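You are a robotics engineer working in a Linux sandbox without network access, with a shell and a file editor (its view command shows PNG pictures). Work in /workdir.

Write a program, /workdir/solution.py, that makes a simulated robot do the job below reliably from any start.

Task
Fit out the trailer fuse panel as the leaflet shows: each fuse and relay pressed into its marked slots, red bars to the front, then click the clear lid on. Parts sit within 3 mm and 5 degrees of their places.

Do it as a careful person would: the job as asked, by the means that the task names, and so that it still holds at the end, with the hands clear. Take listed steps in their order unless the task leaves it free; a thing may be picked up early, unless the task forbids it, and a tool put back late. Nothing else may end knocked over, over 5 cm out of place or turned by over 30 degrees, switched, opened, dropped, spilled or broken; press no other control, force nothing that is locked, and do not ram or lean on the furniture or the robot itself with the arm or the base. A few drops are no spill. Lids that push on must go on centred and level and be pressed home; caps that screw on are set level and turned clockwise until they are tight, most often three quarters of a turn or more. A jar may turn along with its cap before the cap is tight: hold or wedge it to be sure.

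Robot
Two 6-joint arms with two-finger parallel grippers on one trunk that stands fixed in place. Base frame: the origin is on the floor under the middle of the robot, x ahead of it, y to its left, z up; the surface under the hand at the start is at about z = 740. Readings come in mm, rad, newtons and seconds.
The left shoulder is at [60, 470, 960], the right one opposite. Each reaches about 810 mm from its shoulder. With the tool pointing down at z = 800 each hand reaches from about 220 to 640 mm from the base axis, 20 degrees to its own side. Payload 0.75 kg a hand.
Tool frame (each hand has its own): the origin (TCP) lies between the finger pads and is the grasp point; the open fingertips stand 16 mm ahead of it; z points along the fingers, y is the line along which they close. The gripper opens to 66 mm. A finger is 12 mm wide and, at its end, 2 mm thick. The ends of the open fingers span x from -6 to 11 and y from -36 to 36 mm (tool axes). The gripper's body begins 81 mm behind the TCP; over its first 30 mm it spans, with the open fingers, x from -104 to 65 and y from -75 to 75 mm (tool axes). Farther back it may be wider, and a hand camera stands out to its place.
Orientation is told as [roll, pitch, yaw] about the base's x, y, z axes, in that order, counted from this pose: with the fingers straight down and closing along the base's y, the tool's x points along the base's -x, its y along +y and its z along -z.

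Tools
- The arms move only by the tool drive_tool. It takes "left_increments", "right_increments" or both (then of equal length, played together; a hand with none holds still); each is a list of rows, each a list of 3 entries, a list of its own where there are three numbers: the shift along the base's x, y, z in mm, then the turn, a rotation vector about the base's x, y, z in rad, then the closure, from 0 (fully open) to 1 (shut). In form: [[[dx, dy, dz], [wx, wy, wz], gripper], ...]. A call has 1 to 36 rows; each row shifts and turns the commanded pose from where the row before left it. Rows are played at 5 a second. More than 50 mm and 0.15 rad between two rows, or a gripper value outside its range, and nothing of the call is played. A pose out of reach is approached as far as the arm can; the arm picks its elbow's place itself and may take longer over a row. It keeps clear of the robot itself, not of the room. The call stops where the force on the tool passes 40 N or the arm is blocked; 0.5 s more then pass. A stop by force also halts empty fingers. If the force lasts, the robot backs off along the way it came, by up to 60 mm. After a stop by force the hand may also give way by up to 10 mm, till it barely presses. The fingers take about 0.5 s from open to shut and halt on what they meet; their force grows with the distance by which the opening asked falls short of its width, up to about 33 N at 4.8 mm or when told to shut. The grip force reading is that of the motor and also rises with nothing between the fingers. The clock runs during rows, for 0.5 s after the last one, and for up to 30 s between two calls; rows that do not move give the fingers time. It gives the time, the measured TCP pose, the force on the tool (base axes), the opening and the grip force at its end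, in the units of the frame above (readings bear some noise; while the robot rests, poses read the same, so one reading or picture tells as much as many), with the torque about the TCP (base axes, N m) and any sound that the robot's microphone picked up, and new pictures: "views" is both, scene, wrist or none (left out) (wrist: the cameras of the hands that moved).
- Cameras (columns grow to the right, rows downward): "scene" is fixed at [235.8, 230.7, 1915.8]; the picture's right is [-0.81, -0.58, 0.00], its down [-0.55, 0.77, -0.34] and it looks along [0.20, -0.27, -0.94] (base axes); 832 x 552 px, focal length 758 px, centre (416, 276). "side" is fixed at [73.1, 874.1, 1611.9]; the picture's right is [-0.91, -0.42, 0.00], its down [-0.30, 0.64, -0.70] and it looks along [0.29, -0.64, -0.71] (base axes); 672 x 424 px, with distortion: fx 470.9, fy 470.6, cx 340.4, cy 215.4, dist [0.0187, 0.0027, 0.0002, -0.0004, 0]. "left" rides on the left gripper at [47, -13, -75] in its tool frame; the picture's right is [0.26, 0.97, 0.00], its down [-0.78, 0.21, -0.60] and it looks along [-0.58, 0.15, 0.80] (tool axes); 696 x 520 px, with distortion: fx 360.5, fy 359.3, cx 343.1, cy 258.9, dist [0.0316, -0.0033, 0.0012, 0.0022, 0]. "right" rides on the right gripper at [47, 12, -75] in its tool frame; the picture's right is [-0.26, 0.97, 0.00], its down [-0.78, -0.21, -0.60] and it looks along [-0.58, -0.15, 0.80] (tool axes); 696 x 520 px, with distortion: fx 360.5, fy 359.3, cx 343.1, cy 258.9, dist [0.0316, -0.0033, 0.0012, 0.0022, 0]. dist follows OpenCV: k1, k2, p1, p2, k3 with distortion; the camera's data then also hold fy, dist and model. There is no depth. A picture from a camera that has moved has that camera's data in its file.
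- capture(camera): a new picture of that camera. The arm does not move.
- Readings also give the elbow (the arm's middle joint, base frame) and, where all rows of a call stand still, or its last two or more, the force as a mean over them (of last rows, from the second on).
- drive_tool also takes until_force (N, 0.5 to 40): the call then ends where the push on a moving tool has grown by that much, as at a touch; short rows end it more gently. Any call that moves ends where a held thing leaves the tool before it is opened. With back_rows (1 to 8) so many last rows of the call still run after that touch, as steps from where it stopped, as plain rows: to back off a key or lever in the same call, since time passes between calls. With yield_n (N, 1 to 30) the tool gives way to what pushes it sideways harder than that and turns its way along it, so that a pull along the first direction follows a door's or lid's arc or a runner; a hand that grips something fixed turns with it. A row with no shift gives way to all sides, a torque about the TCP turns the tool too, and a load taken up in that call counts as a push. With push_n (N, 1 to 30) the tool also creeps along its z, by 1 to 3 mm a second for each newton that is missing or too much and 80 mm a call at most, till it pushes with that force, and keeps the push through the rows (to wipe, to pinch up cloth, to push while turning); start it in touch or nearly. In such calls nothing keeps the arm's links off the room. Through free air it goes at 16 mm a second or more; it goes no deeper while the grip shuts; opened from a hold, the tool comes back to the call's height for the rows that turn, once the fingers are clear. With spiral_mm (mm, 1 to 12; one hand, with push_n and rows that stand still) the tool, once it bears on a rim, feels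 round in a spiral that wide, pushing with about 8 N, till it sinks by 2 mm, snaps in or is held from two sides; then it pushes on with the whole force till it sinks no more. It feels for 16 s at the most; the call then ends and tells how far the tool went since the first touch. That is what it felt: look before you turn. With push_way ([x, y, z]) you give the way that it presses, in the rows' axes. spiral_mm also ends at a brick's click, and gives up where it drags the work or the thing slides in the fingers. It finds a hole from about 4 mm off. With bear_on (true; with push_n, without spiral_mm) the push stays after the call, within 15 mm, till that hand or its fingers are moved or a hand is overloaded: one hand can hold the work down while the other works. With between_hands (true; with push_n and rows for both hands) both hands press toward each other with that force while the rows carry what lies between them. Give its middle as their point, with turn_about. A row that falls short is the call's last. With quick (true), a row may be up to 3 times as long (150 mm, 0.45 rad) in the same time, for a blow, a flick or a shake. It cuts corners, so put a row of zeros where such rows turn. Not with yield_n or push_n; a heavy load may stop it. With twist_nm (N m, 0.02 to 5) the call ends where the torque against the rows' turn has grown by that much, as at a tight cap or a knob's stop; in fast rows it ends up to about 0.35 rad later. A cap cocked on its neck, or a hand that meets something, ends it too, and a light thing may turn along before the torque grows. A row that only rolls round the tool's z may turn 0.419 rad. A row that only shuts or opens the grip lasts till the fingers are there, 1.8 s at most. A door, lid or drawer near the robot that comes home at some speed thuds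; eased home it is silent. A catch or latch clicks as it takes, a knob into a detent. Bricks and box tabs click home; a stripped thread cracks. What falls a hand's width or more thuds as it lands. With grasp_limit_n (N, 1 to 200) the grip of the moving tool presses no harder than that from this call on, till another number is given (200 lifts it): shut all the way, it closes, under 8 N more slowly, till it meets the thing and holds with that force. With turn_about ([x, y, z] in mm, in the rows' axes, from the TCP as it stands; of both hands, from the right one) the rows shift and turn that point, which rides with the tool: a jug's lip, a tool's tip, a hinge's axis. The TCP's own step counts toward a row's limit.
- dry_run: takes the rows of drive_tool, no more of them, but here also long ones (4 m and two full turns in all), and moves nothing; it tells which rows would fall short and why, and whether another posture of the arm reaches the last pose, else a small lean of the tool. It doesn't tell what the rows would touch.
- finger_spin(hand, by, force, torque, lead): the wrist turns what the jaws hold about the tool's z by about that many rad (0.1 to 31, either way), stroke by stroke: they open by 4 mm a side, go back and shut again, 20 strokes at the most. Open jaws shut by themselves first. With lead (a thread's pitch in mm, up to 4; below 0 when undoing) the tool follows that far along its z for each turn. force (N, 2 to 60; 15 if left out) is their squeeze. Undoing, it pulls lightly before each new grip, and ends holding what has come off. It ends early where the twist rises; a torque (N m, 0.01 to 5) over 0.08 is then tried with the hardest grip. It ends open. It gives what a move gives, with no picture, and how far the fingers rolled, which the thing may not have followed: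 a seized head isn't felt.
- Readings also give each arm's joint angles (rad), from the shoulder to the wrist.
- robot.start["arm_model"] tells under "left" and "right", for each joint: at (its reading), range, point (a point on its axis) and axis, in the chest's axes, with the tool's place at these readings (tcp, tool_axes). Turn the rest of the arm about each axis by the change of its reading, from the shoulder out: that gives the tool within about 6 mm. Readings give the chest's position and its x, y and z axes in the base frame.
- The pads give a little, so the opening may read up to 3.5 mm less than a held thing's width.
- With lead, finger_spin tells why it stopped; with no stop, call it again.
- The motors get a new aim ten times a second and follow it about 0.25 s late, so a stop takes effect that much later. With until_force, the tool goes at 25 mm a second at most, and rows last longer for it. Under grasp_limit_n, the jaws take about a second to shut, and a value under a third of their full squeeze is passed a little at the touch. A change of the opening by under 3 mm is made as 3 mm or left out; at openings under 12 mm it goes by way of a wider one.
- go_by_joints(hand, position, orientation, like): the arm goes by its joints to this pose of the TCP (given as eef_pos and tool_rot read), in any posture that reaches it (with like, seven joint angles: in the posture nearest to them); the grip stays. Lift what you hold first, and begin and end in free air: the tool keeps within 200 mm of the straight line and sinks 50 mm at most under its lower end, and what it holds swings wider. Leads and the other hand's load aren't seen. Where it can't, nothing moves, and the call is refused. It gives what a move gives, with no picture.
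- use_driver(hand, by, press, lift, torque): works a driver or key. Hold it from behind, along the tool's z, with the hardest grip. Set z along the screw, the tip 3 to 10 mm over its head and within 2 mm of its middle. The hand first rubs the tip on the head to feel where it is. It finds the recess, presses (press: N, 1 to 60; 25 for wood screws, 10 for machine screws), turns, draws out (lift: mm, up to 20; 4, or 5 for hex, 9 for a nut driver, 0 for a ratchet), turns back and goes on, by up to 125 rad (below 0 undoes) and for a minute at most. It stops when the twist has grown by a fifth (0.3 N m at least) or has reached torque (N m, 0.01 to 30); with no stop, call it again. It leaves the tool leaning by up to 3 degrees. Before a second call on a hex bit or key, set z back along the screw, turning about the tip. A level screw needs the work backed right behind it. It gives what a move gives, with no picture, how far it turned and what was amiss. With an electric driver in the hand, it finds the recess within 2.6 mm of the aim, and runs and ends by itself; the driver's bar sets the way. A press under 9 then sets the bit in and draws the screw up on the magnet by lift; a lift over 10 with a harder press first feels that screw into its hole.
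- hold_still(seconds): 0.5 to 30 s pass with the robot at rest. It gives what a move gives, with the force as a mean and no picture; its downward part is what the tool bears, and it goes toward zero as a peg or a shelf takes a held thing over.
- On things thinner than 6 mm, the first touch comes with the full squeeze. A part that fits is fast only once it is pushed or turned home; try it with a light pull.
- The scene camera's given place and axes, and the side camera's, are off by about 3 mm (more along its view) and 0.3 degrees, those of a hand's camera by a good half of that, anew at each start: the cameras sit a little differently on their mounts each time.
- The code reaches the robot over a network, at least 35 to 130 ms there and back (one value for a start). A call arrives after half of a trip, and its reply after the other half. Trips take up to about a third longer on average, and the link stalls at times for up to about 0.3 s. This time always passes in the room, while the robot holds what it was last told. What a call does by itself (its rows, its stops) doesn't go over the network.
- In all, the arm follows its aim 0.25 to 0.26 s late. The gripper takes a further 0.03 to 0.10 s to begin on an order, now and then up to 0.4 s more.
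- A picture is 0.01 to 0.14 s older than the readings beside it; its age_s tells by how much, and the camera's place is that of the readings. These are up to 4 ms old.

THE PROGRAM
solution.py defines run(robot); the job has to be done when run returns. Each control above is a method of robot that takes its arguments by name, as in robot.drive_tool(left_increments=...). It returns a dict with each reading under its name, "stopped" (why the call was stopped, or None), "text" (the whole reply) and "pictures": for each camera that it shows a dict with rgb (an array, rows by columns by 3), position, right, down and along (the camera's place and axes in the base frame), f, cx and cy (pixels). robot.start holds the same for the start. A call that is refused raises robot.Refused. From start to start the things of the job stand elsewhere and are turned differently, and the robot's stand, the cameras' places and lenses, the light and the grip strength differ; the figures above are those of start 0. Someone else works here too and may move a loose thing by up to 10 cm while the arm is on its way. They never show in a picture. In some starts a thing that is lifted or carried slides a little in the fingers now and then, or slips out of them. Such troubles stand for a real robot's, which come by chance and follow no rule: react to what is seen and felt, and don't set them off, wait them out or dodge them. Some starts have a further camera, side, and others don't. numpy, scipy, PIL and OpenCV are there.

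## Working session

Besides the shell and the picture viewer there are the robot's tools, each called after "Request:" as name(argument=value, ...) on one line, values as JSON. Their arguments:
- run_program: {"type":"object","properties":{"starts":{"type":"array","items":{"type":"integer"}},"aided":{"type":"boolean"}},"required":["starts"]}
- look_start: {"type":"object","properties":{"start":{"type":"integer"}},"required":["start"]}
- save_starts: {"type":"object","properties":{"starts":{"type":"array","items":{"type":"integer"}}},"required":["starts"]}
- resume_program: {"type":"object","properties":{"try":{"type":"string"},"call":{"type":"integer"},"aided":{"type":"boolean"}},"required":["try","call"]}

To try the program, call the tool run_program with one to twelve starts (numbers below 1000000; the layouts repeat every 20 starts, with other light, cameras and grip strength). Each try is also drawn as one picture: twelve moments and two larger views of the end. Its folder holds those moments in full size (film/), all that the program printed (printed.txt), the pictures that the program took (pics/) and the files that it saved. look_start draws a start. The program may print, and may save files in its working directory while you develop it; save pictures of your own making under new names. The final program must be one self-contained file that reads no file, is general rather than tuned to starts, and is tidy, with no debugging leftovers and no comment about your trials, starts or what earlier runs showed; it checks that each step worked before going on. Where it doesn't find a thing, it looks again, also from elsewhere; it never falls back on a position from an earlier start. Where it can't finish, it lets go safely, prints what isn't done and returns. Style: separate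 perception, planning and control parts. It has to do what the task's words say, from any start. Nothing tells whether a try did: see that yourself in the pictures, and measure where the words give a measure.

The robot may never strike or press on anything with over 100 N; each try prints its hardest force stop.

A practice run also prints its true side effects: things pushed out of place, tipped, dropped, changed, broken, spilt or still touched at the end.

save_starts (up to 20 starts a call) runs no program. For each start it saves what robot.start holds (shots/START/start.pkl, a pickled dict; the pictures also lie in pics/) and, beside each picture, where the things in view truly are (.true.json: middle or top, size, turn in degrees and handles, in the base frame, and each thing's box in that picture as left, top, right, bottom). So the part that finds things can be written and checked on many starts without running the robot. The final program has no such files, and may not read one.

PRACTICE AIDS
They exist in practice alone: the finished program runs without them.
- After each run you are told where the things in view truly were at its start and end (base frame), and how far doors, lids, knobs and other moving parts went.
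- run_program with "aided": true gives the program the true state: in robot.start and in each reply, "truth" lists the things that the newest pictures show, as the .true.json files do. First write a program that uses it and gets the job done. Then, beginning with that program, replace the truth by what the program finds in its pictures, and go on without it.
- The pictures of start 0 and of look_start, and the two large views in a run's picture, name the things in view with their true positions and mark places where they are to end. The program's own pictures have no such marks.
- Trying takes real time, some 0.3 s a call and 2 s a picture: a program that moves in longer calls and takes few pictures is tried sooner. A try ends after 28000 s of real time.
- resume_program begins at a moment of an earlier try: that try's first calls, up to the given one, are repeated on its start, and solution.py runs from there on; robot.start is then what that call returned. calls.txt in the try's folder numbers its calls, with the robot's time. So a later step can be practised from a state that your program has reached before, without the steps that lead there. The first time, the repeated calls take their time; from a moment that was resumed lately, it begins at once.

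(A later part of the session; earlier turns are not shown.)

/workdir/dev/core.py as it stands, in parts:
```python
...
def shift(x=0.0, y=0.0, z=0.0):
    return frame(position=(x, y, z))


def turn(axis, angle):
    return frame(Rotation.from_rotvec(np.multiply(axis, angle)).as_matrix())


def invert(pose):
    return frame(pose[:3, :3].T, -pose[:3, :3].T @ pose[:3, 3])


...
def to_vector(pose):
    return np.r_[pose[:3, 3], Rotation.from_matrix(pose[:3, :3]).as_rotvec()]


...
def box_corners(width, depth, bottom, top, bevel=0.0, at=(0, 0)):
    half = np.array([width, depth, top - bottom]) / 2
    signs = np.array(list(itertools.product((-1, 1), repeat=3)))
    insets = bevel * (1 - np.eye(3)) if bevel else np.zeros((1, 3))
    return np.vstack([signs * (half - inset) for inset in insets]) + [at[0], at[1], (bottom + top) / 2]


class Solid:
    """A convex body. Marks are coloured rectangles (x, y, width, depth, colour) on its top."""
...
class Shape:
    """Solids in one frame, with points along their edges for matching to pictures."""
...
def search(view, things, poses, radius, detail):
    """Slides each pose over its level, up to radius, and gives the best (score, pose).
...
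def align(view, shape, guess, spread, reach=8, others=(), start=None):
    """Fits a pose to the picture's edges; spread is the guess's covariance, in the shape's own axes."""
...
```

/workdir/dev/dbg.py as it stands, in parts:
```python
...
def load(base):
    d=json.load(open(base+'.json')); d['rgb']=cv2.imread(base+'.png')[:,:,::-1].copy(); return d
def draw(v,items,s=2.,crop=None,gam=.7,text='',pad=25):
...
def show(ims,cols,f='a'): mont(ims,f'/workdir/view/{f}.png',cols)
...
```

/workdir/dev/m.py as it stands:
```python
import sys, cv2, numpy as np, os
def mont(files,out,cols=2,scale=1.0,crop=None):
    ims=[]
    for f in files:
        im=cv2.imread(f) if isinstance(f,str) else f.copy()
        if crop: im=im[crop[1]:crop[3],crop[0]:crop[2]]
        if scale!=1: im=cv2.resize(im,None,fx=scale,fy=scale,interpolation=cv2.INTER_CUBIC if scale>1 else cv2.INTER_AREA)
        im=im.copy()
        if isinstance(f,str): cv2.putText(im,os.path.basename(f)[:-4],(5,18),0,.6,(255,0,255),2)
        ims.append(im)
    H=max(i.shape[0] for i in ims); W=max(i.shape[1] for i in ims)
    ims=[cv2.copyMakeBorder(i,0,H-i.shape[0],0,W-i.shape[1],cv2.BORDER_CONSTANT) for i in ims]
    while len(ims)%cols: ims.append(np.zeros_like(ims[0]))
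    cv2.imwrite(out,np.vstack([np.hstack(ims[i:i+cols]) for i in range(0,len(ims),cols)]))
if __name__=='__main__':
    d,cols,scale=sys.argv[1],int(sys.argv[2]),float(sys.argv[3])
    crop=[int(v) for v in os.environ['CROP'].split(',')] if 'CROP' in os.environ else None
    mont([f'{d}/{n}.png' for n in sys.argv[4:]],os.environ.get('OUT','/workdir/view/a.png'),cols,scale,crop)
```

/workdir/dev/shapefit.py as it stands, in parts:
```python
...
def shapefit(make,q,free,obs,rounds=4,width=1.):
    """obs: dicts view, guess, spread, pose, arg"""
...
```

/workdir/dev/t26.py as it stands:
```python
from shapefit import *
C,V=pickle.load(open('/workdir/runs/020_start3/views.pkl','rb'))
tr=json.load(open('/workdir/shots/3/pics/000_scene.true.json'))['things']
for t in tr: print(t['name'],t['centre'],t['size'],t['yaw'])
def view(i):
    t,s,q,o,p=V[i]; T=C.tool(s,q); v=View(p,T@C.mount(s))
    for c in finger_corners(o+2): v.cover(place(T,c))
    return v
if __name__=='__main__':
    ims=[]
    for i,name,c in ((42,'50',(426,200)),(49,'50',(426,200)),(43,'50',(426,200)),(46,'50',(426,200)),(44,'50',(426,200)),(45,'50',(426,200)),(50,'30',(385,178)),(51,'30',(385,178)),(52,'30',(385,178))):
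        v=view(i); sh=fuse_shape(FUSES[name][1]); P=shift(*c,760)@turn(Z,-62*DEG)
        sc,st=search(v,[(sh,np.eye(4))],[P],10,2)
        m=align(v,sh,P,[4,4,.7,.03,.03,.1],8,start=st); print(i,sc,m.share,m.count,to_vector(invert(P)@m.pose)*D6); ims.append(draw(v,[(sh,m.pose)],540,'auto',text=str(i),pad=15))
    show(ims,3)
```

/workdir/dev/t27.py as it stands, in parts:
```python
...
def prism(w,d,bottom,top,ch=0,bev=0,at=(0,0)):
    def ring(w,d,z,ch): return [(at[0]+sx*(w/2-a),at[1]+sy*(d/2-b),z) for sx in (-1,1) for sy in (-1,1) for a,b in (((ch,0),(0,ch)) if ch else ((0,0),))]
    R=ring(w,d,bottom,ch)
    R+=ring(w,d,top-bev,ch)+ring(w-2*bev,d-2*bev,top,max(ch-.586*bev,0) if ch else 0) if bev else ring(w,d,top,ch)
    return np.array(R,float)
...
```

View /workdir/view/a.png

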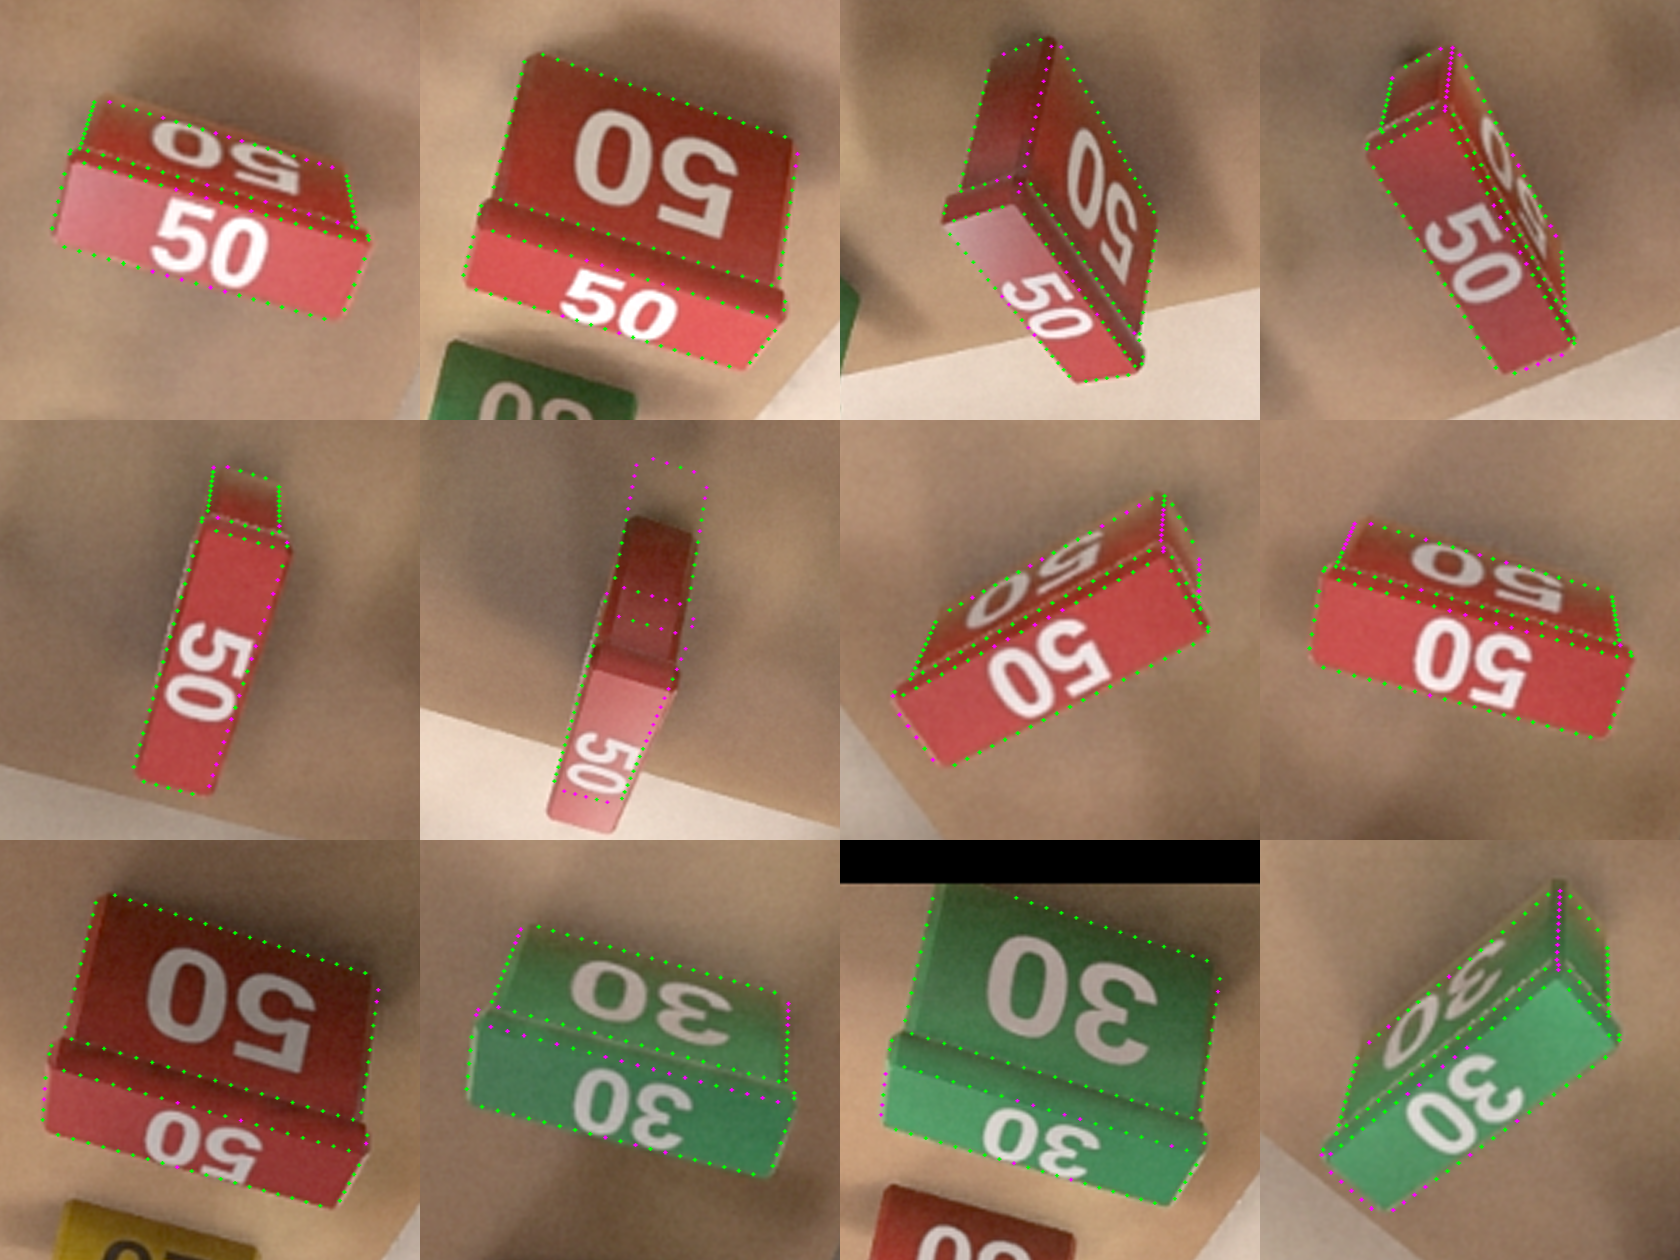

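```bash
cd /workdir; cat > dev/t28.py <<'E'
from dbg import *
L=pickle.load(open('/workdir/runs/013_start3/log.pkl','rb'))
ims=[]
for n,(name,kw,r) in enumerate(L):
    if 'right' in r.get('pictures',{}) and n>0 and r['right_width']<30:
        ims.append((n,r['pictures']['right']['rgb']))
print([n for n,_ in ims])
out=[]
for n,im in [ims[k] for k in (1,2,3,5)]:
    im=((im[:,:,::-1]/255.)**.6*255).astype(np.uint8); out.append(cv2.resize(im[30:330,200:500],None,fx=2.6,fy=2.6,interpolation=cv2.INTER_CUBIC))
show(out,2)
E
cd dev; python3 t28.py; head -60 ../runs/013_start3/calls.txt | cut -c1-150 | tail -32
```

```text
[32, 34, 36, 46, 56, 80, 101, 121, 141, 162, 181]
29 37.7 s drive_tool
30 38.4 s drive_tool
31 40.1 s drive_tool
32 40.9 s drive_tool
33 42.8 s drive_tool
34 43.5 s drive_tool
35 45.6 s drive_tool
36 46.4 s drive_tool
37 47.4 s drive_tool
38 48.2 s drive_tool
39 48.9 s drive_tool
40 49.7 s drive_tool
41 50.5 s drive_tool
42 51.3 s drive_tool
43 52.1 s drive_tool
44 52.8 s drive_tool
45 53.6 s drive_tool
46 54.4 s drive_tool
47 55.6 s drive_tool
48 56.6 s drive_tool
49 57.5 s drive_tool
50 58.5 s drive_tool
51 59.5 s drive_tool
52 60.5 s drive_tool
53 61.5 s drive_tool
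54 62.5 s drive_tool
55 63.5 s drive_tool
56 64.2 s drive_tool
57 66.0 s drive_tool
58 66.8 s drive_tool
59 67.6 s drive_tool
60 68.4 s drive_tool
```

View /workdir/view/a.png

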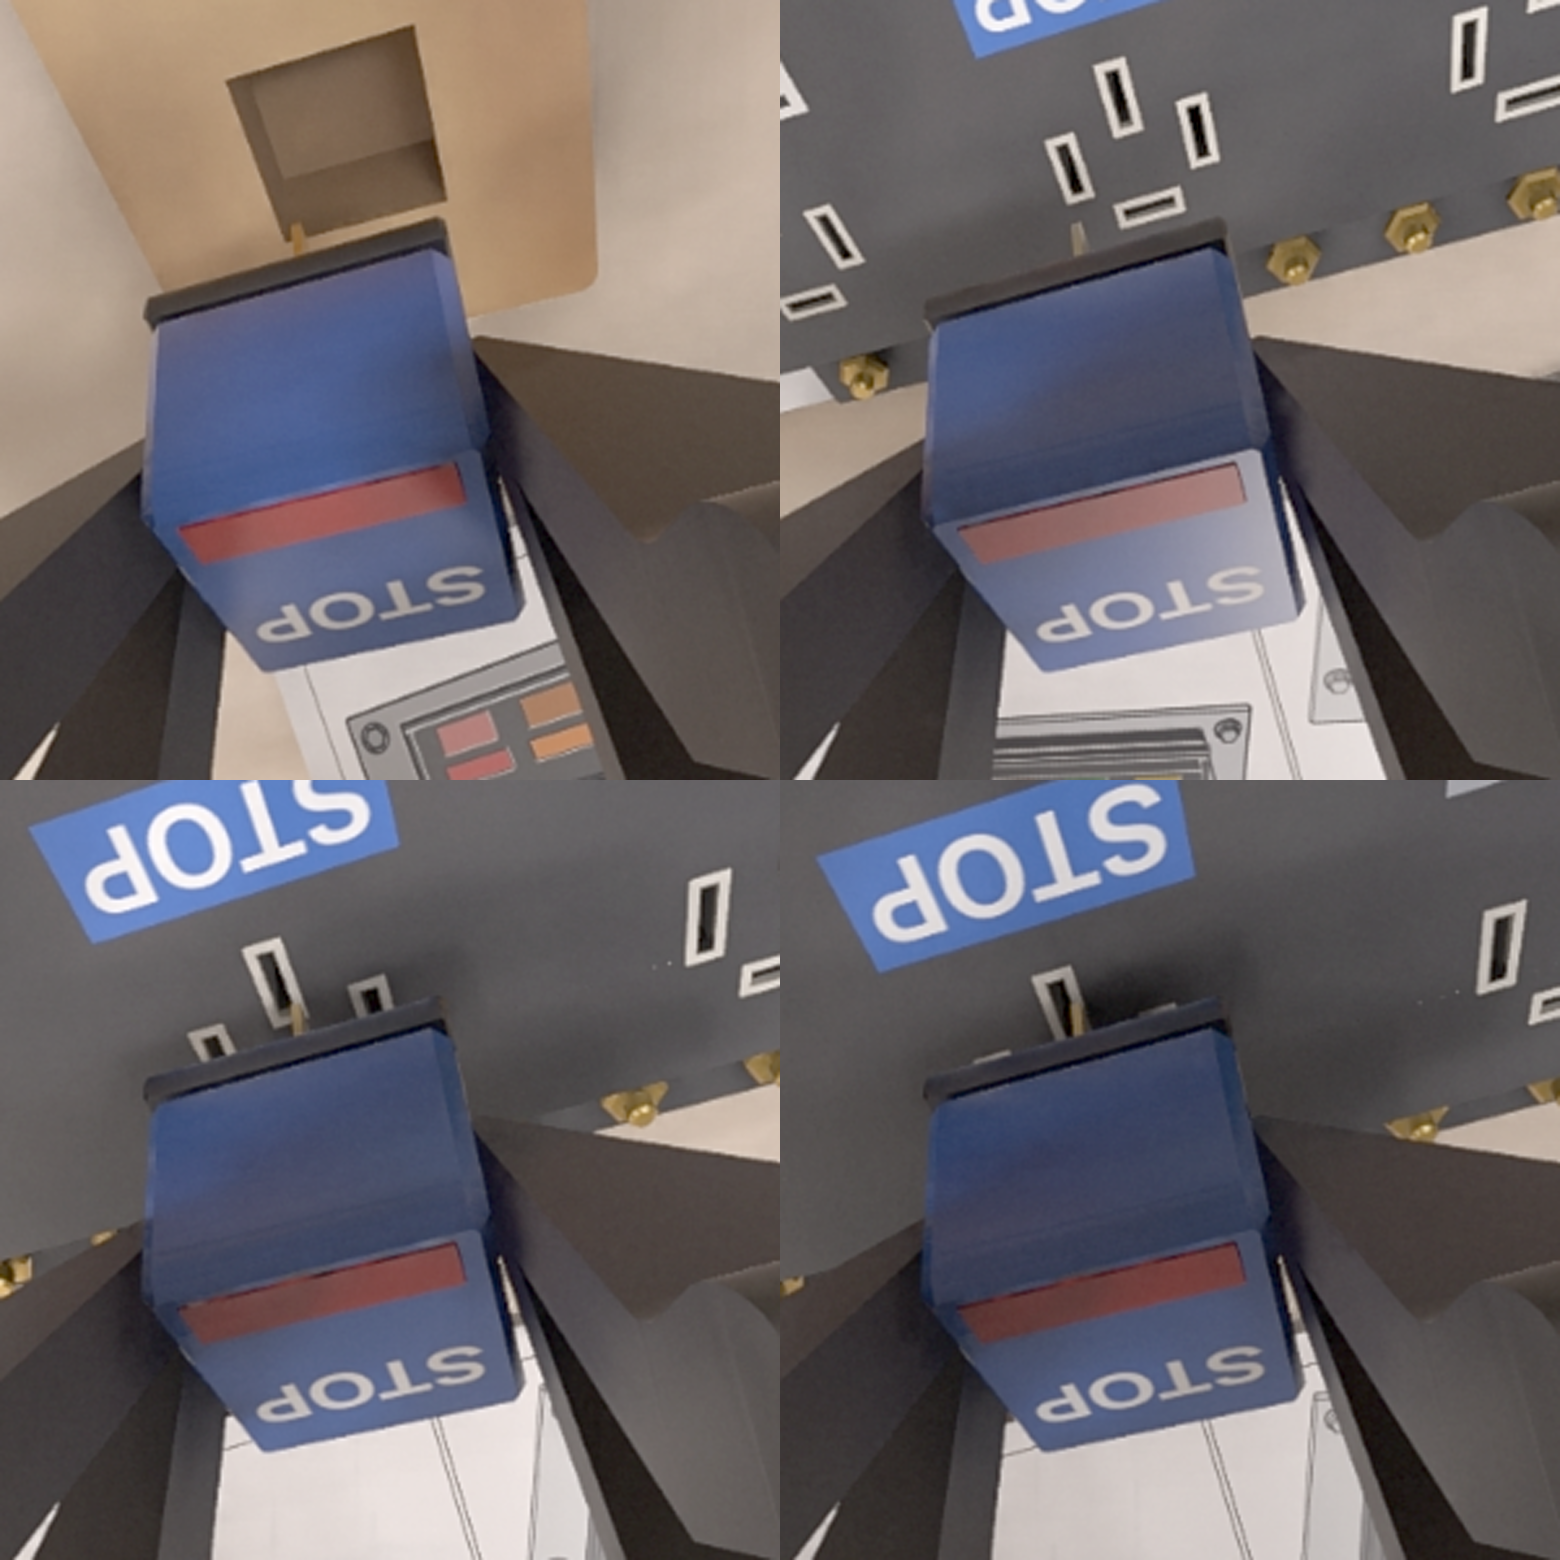

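```bash
cd /workdir; cat > dev/t29.py <<'E'
from t27 import *
def mkf(col,q):
    return Shape([Solid(prism(q['w'],q['d'],0,q['z'],q['c']),col),Solid(prism(q['cw'],q['cd'],q['z'],q['h'],q['cc']),col)],1.2)
def mkr(col,q):
    return Shape([Solid(prism(q['rw'],q['rw'],0,q['rh'],q['rc']),(40,38,38)),Solid(prism(q['w'],q['w'],q['rh'],q['h'],q['c']),col,[(0,q['y'],q['bx'],q['by'],BAR_RED)])],1.5)
if __name__=='__main__':
  if sys.argv[1]=='f':
    obs=[]; q=dict(w=28,d=7.6,c=.8,cw=29.2,cd=8.9,z=18,h=21.6,cc=.6)
    for i in [41,42,43,44,45,47,48,49,50,51,52,53,54]:
        name='50' if i<50 else '30'; c=(426,200) if i<50 else (385,178)
        v=view(i); sh=mkf(FUSES[name][1],q); P=shift(*c,760)@turn(Z,-61*DEG)
        sc,st=search(v,[(pad,np.eye(4)),(sh,np.eye(4))],[P],10,2)
        m=align(v,sh,P,[4,4,.7,.03,.03,.1],6,start=st)
        obs.append(dict(view=v,guess=P,spread=np.array([4,4,.5,.03,.03,.1]),pose=m.pose,arg=FUSES[name][1],reach=4))
    q=shapefit(mkf,q,dict(w=(28,2),d=(7.5,2),c=(.8,.5),cc=(.6,.5),cw=(29.2,.05),cd=(8.9,1),z=(18,2),h=(21.6,1)),obs)
  else:
    obs=[]; q=dict(w=27.2,c=1.2,h=26,rw=28,rh=3,rc=.8,bx=22,by=5.1,y=-9.75); pad=Shape([Solid(box_corners(48,48,-1,0),WOOD)],9)
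    for i in range(10,23):
        name='STOP' if i<18 else 'TAIL'; P=shift(503,-225,760)@turn(Z,-103*DEG) if i<18 else shift(378,-197,760)@turn(Z,167*DEG)
        v=view(i); sh=mkr(RELAYS[name][1],q)
        sc,st=search(v,[(pad,np.eye(4)),(sh,np.eye(4))],[P@turn(Z,a*DEG) for a in (-5,0,5,10)],10,2)
        m=align(v,sh,P,[4,4,.7,.03,.03,.15],6,start=st)
        obs.append(dict(view=v,guess=P,spread=np.array([4,4,.5,.03,.03,.15]),pose=m.pose,arg=RELAYS[name][1],reach=4))
    q=shapefit(mkr,q,dict(w=(27.2,2),c=(1.2,.5),rc=(.8,.5),rw=(28,.05),rh=(3,1),h=(26,1),bx=(22,1),by=(5,1),y=(-9.75,1)),obs)
  for o in obs: print(to_vector(invert(o['guess'])@o['pose'])*D6,o['m'].share)
  show([draw(o['view'],[(o['shape'],o['pose'])],420,'auto',pad=10) for o in obs[:12]],4,sys.argv[1])
E
cd dev; (python3 t29.py f | tail -17 > /tmp/f.txt) & python3 t29.py r | tail -17; wait; cat /tmp/f.txt
```

```text
{'w': 27.37, 'c': 1.2, 'h': 25.68, 'rw': 27.9, 'rh': 2.95, 'rc': 0.59, 'bx': 22.27, 'by': 5.07, 'y': -9.85} 0.6963607225440387
{'w': 27.5, 'c': 1.25, 'h': 25.5, 'rw': 27.87, 'rh': 2.88, 'rc': 0.45, 'bx': 22.37, 'by': 5.09, 'y': -9.88} 0.7274102375660276
{'w': 27.63, 'c': 1.32, 'h': 25.31, 'rw': 27.88, 'rh': 2.99, 'rc': 0.32, 'bx': 22.5, 'by': 5.09, 'y': -9.91} 0.7430534244187518
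{'w': 27.71, 'c': 1.33, 'h': 25.15, 'rw': 27.88, 'rh': 3.25, 'rc': 0.33, 'bx': 22.31, 'by': 5.09, 'y': -9.94} 0.7521734884532327
[ 2.08 -1.13 -0.22 -1.08 -1.34  0.25] 0.6714285714285714
[ 2.99 -0.69  0.45 -2.8  -0.37 -3.73] 0.8008849557522124
[ 3.18 -1.77  0.07 -1.13  1.28 -0.74] 0.7523809523809524
[ 3.41 -1.93  0.15 -1.24 -2.39 -0.88] 0.6952380952380952
[ 0.08 -1.87 -0.26 -0.74 -2.05 11.58] 0.6813186813186813
[ 0.11 -2.56 -0.66 -0.21 -0.01 11.78] 0.832
[ 0.11 -2.49 -0.75 -0.27 -2.48 11.98] 0.7630331753554502
[ 0.11 -2.88 -0.52 -1.09  1.85 11.37] 0.7619047619047619
[ 1.28  1.1  -0.09 -1.6   2.29  0.11] 0.7868217054263565
[ 1.71  1.29 -0.29 -0.69  0.4   0.64] 0.7164179104477612
[ 1.2   1.59  0.31  1.92 -1.5   2.4 ] 0.7136150234741784
[ 2.86  0.75 -0.43 -0.41 -0.1   4.16] 0.8047619047619048
[ 2.38  0.98 -0.58 -0.31  0.26  3.85] 0.7984496124031008
{'w': 28.23, 'd': 8.0, 'c': 0.95, 'cw': 29.22, 'cd': 8.91, 'z': 17.3, 'h': 20.66, 'cc': 0.36} 0.7108083257742221
{'w': 28.27, 'd': 8.07, 'c': 0.96, 'cw': 29.17, 'cd': 8.69, 'z': 17.22, 'h': 20.64, 'cc': 0.3} 0.7621977679785881
{'w': 28.26, 'd': 8.07, 'c': 0.97, 'cw': 29.16, 'cd': 8.46, 'z': 17.24, 'h': 20.72, 'cc': 0.22} 0.7640434850353215
{'w': 28.24, 'd': 8.09, 'c': 0.98, 'cw': 29.15, 'cd': 8.25, 'z': 17.31, 'h': 20.88, 'cc': 0.04} 0.7978930898283119
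[ 1.58 -2.08 -0.12 -2.03 -1.59  0.64] 0.7468354430379747
[ 1.29 -2.3  -0.18  1.11 -0.46  0.76] 0.8395061728395061
[ 2.4  -1.76  0.3   0.54  0.63 -0.2 ] 0.8837209302325582
[ 1.27 -1.87 -0.13  0.31  0.37 -0.69] 0.872093023255814
[ 0.89 -0.96 -0.15  0.14  0.63  0.06] 0.7258064516129032
[ 3.98 -4.06 -0.12  1.51 -0.31 -0.54] 0.7705882352941177
[ 3.19 -3.81 -0.01  2.09  0.42 -0.1 ] 0.7531645569620253
[ 3.3  -3.34 -0.29 -0.78 -0.24 -0.35] 0.9012345679012346
[ 2.42 -4.31 -0.14  0.87 -0.72 -1.  ] 0.75625
[ 2.22 -3.45 -0.21 -0.64 -0.39 -0.65] 0.8535031847133758
[ 0.97 -4.49 -0.47 -0.49  0.64 -3.17] 0.8023255813953488
[ 0.9  -5.35  0.02 -0.31  0.22 -3.61] 0.7189189189189189
[ 1.05 -5.99  0.38  0.09  0.79 -3.55] 0.7486631016042781
```

View /workdir/view/r.png

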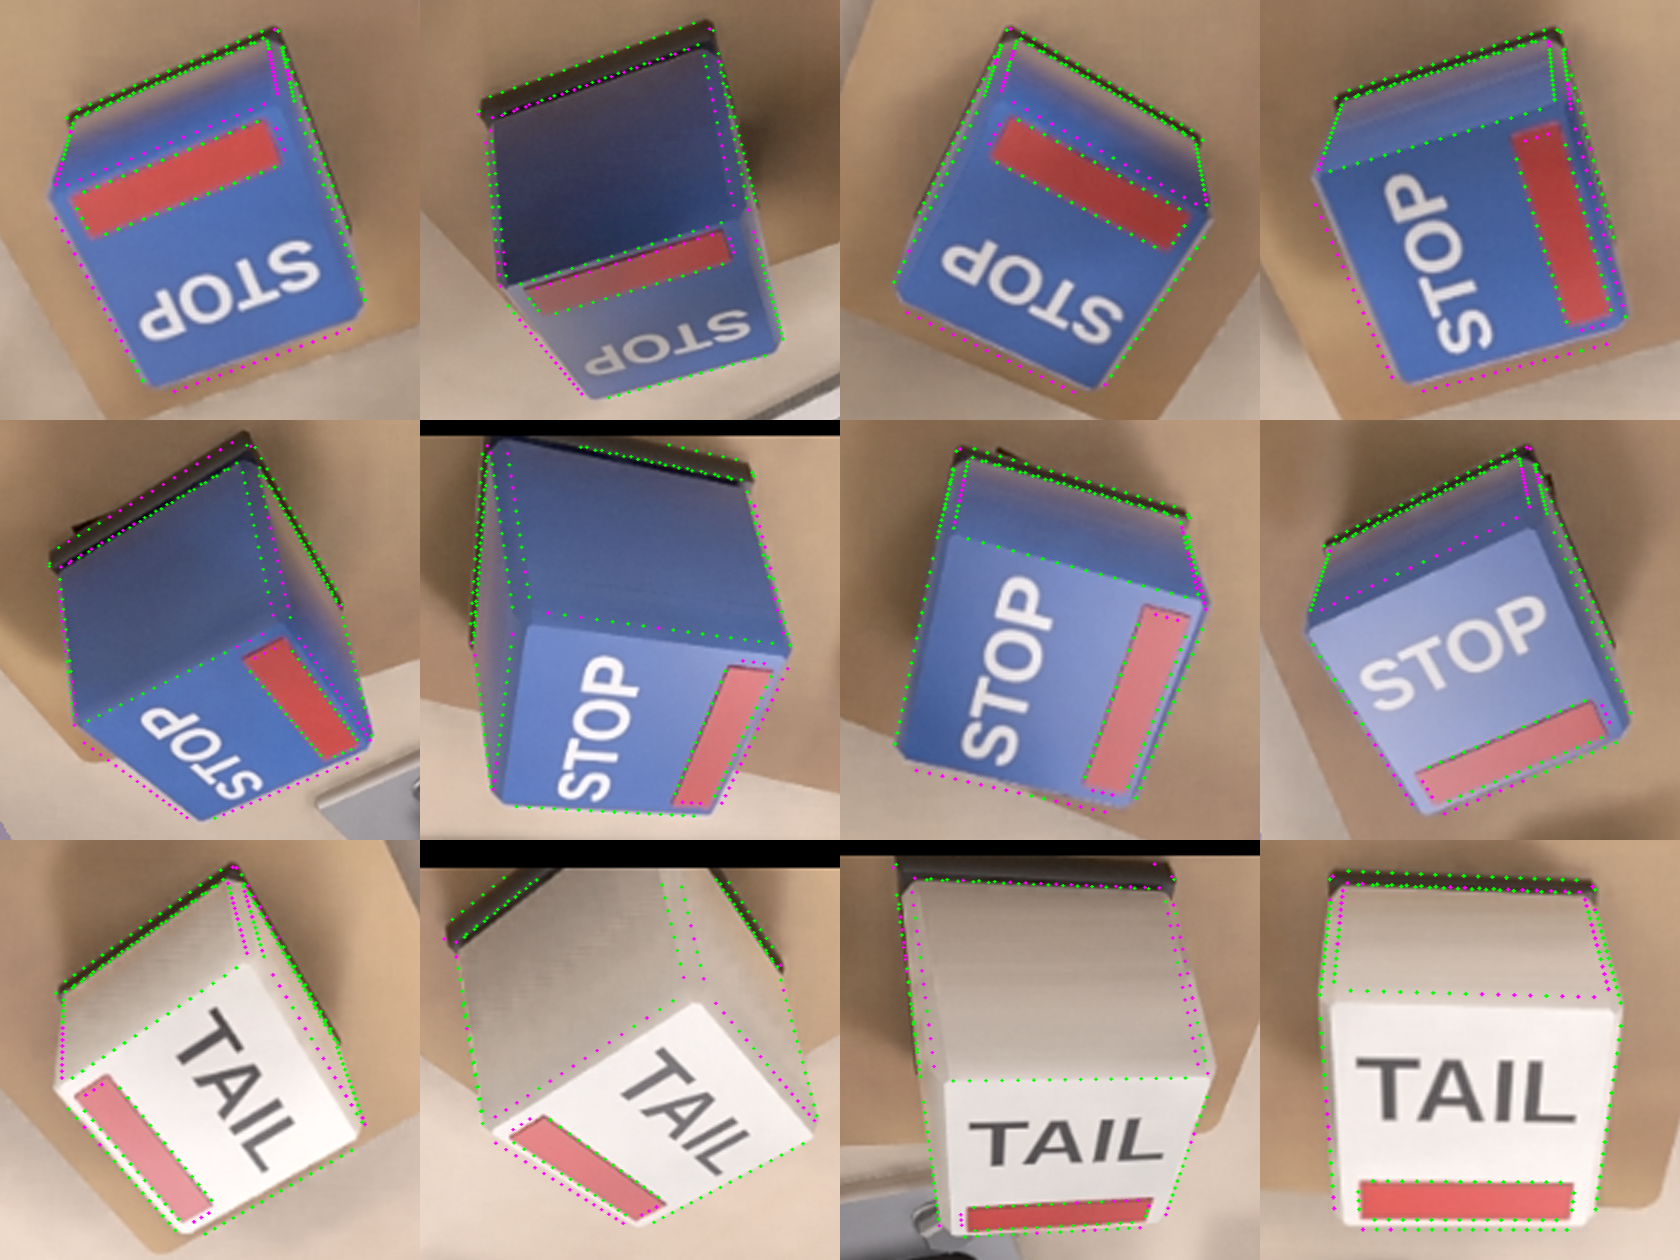

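```bash
cd /workdir; cat > dev/t30.py <<'E'
from t27 import *
def mkf(col,q):
    return Shape([Solid(box_corners(q['w'],q['d'],0,q['z']+2,q['c']),col),Solid(box_corners(q['cw'],q['cd'],q['z'],q['h'],q['cc']),col)],1.2)
def mkr(col,q):
    return Shape([Solid(box_corners(q['rw'],q['rw'],0,q['rh'],q['rc']),(40,38,38)),Solid(box_corners(q['w'],q['w'],q['z'],q['h'],q['c']),col,[(0,q['y'],q['bx'],q['by'],BAR_RED)])],1.5)
if __name__=='__main__':
  if sys.argv[1]=='f':
    obs=[]; q=dict(w=28.2,d=8,c=.8,cw=29.2,cd=8.9,z=17.6,h=21.6,cc=.5)
    for i in [41,42,43,44,45,47,48,49,50,51,52,53,54]:
        name='50' if i<50 else '30'; c=(426,200) if i<50 else (385,178)
        v=view(i); sh=mkf(FUSES[name][1],q); P=shift(*c,760)@turn(Z,-61*DEG)
        sc,st=search(v,[(pad,np.eye(4)),(sh,np.eye(4))],[P],10,2)
        m=align(v,sh,P,[4,4,.7,.03,.03,.1],6,start=st)
        obs.append(dict(view=v,guess=P,spread=np.array([4,4,.5,.03,.03,.1]),pose=m.pose,arg=FUSES[name][1],reach=4))
    q=shapefit(mkf,q,dict(w=(28,2),d=(7.5,2),c=(.8,.5),cc=(.6,.5),cw=(29.2,.05),cd=(8.9,1),z=(18,2),h=(21.6,1)),obs)
  else:
    obs=[]; q=dict(w=27.4,c=1.2,z=2.6,h=26,rw=28,rh=3,rc=.6,bx=22,by=5.1,y=-9.75); pad=Shape([Solid(box_corners(48,48,-1,0),WOOD)],9)
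    for i in range(10,23):
        name='STOP' if i<18 else 'TAIL'; P=shift(503,-225,760)@turn(Z,-103*DEG) if i<18 else shift(378,-197,760)@turn(Z,167*DEG)
        v=view(i); sh=mkr(RELAYS[name][1],q)
        sc,st=search(v,[(pad,np.eye(4)),(sh,np.eye(4))],[P@turn(Z,a*DEG) for a in (-5,0,5,10)],10,2)
        m=align(v,sh,P,[4,4,.7,.03,.03,.15],6,start=st)
        obs.append(dict(view=v,guess=P,spread=np.array([4,4,.5,.03,.03,.15]),pose=m.pose,arg=RELAYS[name][1],reach=4))
    q=shapefit(mkr,q,dict(w=(27.2,2),c=(1.2,.5),rc=(.6,.5),z=(2.6,.5),rw=(28,.05),rh=(3,1),h=(26,1),bx=(22,1),by=(5,1),y=(-9.75,1)),obs)
  for o in obs: print(to_vector(invert(o['guess'])@o['pose'])*D6,o['m'].share)
  show([draw(o['view'],[(o['shape'],o['pose'])],560,'auto',pad=6) for o in [obs[k] for k in (1,2,4,5,7,9)]],3,sys.argv[1])
E
cd dev; (python3 t30.py f | tail -17 > /tmp/f.txt) & python3 t30.py r | tail -17; wait; cat /tmp/f.txt; python3 -c "
import cv2,numpy as np
cv2.imwrite('/workdir/view/a.png',np.vstack([cv2.imread('/workdir/view/r.png'),cv2.imread('/workdir/view/f.png')[:560]]))"
```

```text
{'w': 27.37, 'c': 1.07, 'z': 2.67, 'h': 25.89, 'rw': 28.01, 'rh': 2.54, 'rc': 1.13, 'bx': 21.94, 'by': 5.03, 'y': -9.69} 0.7050963278553085
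{'w': 27.33, 'c': 0.94, 'z': 2.92, 'h': 25.96, 'rw': 27.99, 'rh': 2.63, 'rc': 1.26, 'bx': 22.01, 'by': 5.03, 'y': -9.58} 0.7280104028995849
{'w': 27.31, 'c': 0.88, 'z': 2.99, 'h': 26.03, 'rw': 27.98, 'rh': 2.6, 'rc': 1.29, 'bx': 22.03, 'by': 5.03, 'y': -9.5} 0.7556595503417523
{'w': 27.31, 'c': 0.87, 'z': 2.99, 'h': 26.04, 'rw': 27.98, 'rh': 2.59, 'rc': 1.3, 'bx': 22.03, 'by': 5.03, 'y': -9.49} 0.7551999110152697
[ 1.41 -1.44  0.   -0.07 -0.23  0.43] 0.6754716981132075
[ 2.96 -1.52  0.73 -0.86 -0.9  -4.22] 0.7491039426523297
[ 3.05 -1.99 -0.17 -0.27  1.1  -0.68] 0.690566037735849
[ 3.44 -1.95 -0.27 -0.27 -0.17 -0.8 ] 0.690566037735849
[-0.03 -2.02 -0.7  -0.1   0.38 11.65] 0.7120743034055728
[ 0.1  -2.28 -0.51  0.08  0.55 11.64] 0.7881944444444444
[ 0.36 -2.23 -0.06 -0.11  0.01 11.83] 0.8641509433962264
[ 0.64 -2.3  -0.14 -0.01 -0.37 11.64] 0.7580645161290323
[ 1.09  1.73  0.06  0.2  -0.05  0.78] 0.7935483870967742
[ 1.49  1.71 -0.16 -0.35 -0.17  0.68] 0.7692307692307693
[ 1.37  1.25 -0.18 -0.7  -0.58  1.13] 0.6730769230769231
[ 2.61  1.72  0.49 -0.04  0.19  4.08] 0.8212927756653993
[ 2.83  1.56  0.16 -0.04 -0.16  3.99] 0.832258064516129
{'w': 28.2, 'd': 7.89, 'c': 0.9, 'cw': 29.2, 'cd': 9.11, 'z': 18.07, 'h': 21.7, 'cc': 0.57} 0.6949152678413265
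{'w': 28.11, 'd': 7.92, 'c': 0.92, 'cw': 29.21, 'cd': 9.23, 'z': 18.18, 'h': 21.75, 'cc': 0.65} 0.7482682947068398
{'w': 27.8, 'd': 7.98, 'c': 0.96, 'cw': 29.22, 'cd': 9.21, 'z': 18.3, 'h': 21.87, 'cc': 0.64} 0.7520801039181915
{'w': 27.74, 'd': 8.01, 'c': 0.98, 'cw': 29.23, 'cd': 9.19, 'z': 18.33, 'h': 21.89, 'cc': 0.63} 0.765615345251541
[ 1.17 -0.63  0.18 -0.18 -0.28 -0.2 ] 0.7681159420289855
[ 1.   -1.28  0.04 -0.23  0.02  0.31] 0.7225130890052356
[ 1.76 -1.31  0.15 -0.09 -0.42  0.18] 0.784037558685446
[ 0.79 -1.56  0.02 -0.13 -1.08 -0.56] 0.8264840182648402
[ 0.5  -1.15  0.08  0.25 -0.93 -0.42] 0.7283236994219653
[ 3.32 -4.93 -0.09  0.67 -0.34 -0.45] 0.7465437788018433
[ 3.29 -4.99 -0.06  0.56  0.16 -0.07] 0.7246376811594203
[ 3.41 -4.47  0.09  0.6  -0.25 -0.29] 0.7853403141361257
[ 2.34 -4.97  0.11  1.01  0.57 -0.15] 0.7298578199052133
[ 2.34 -4.54  0.06  0.85 -0.27 -0.48] 0.7634408602150538
[ 0.39 -4.93  0.    0.66 -0.58 -3.44] 0.832579185520362
[ 0.21 -5.15  0.24  0.08  1.35 -3.7 ] 0.7229437229437229
[ 0.45 -5.71  0.07 -0.23 -0.21 -3.28] 0.8181818181818182
```

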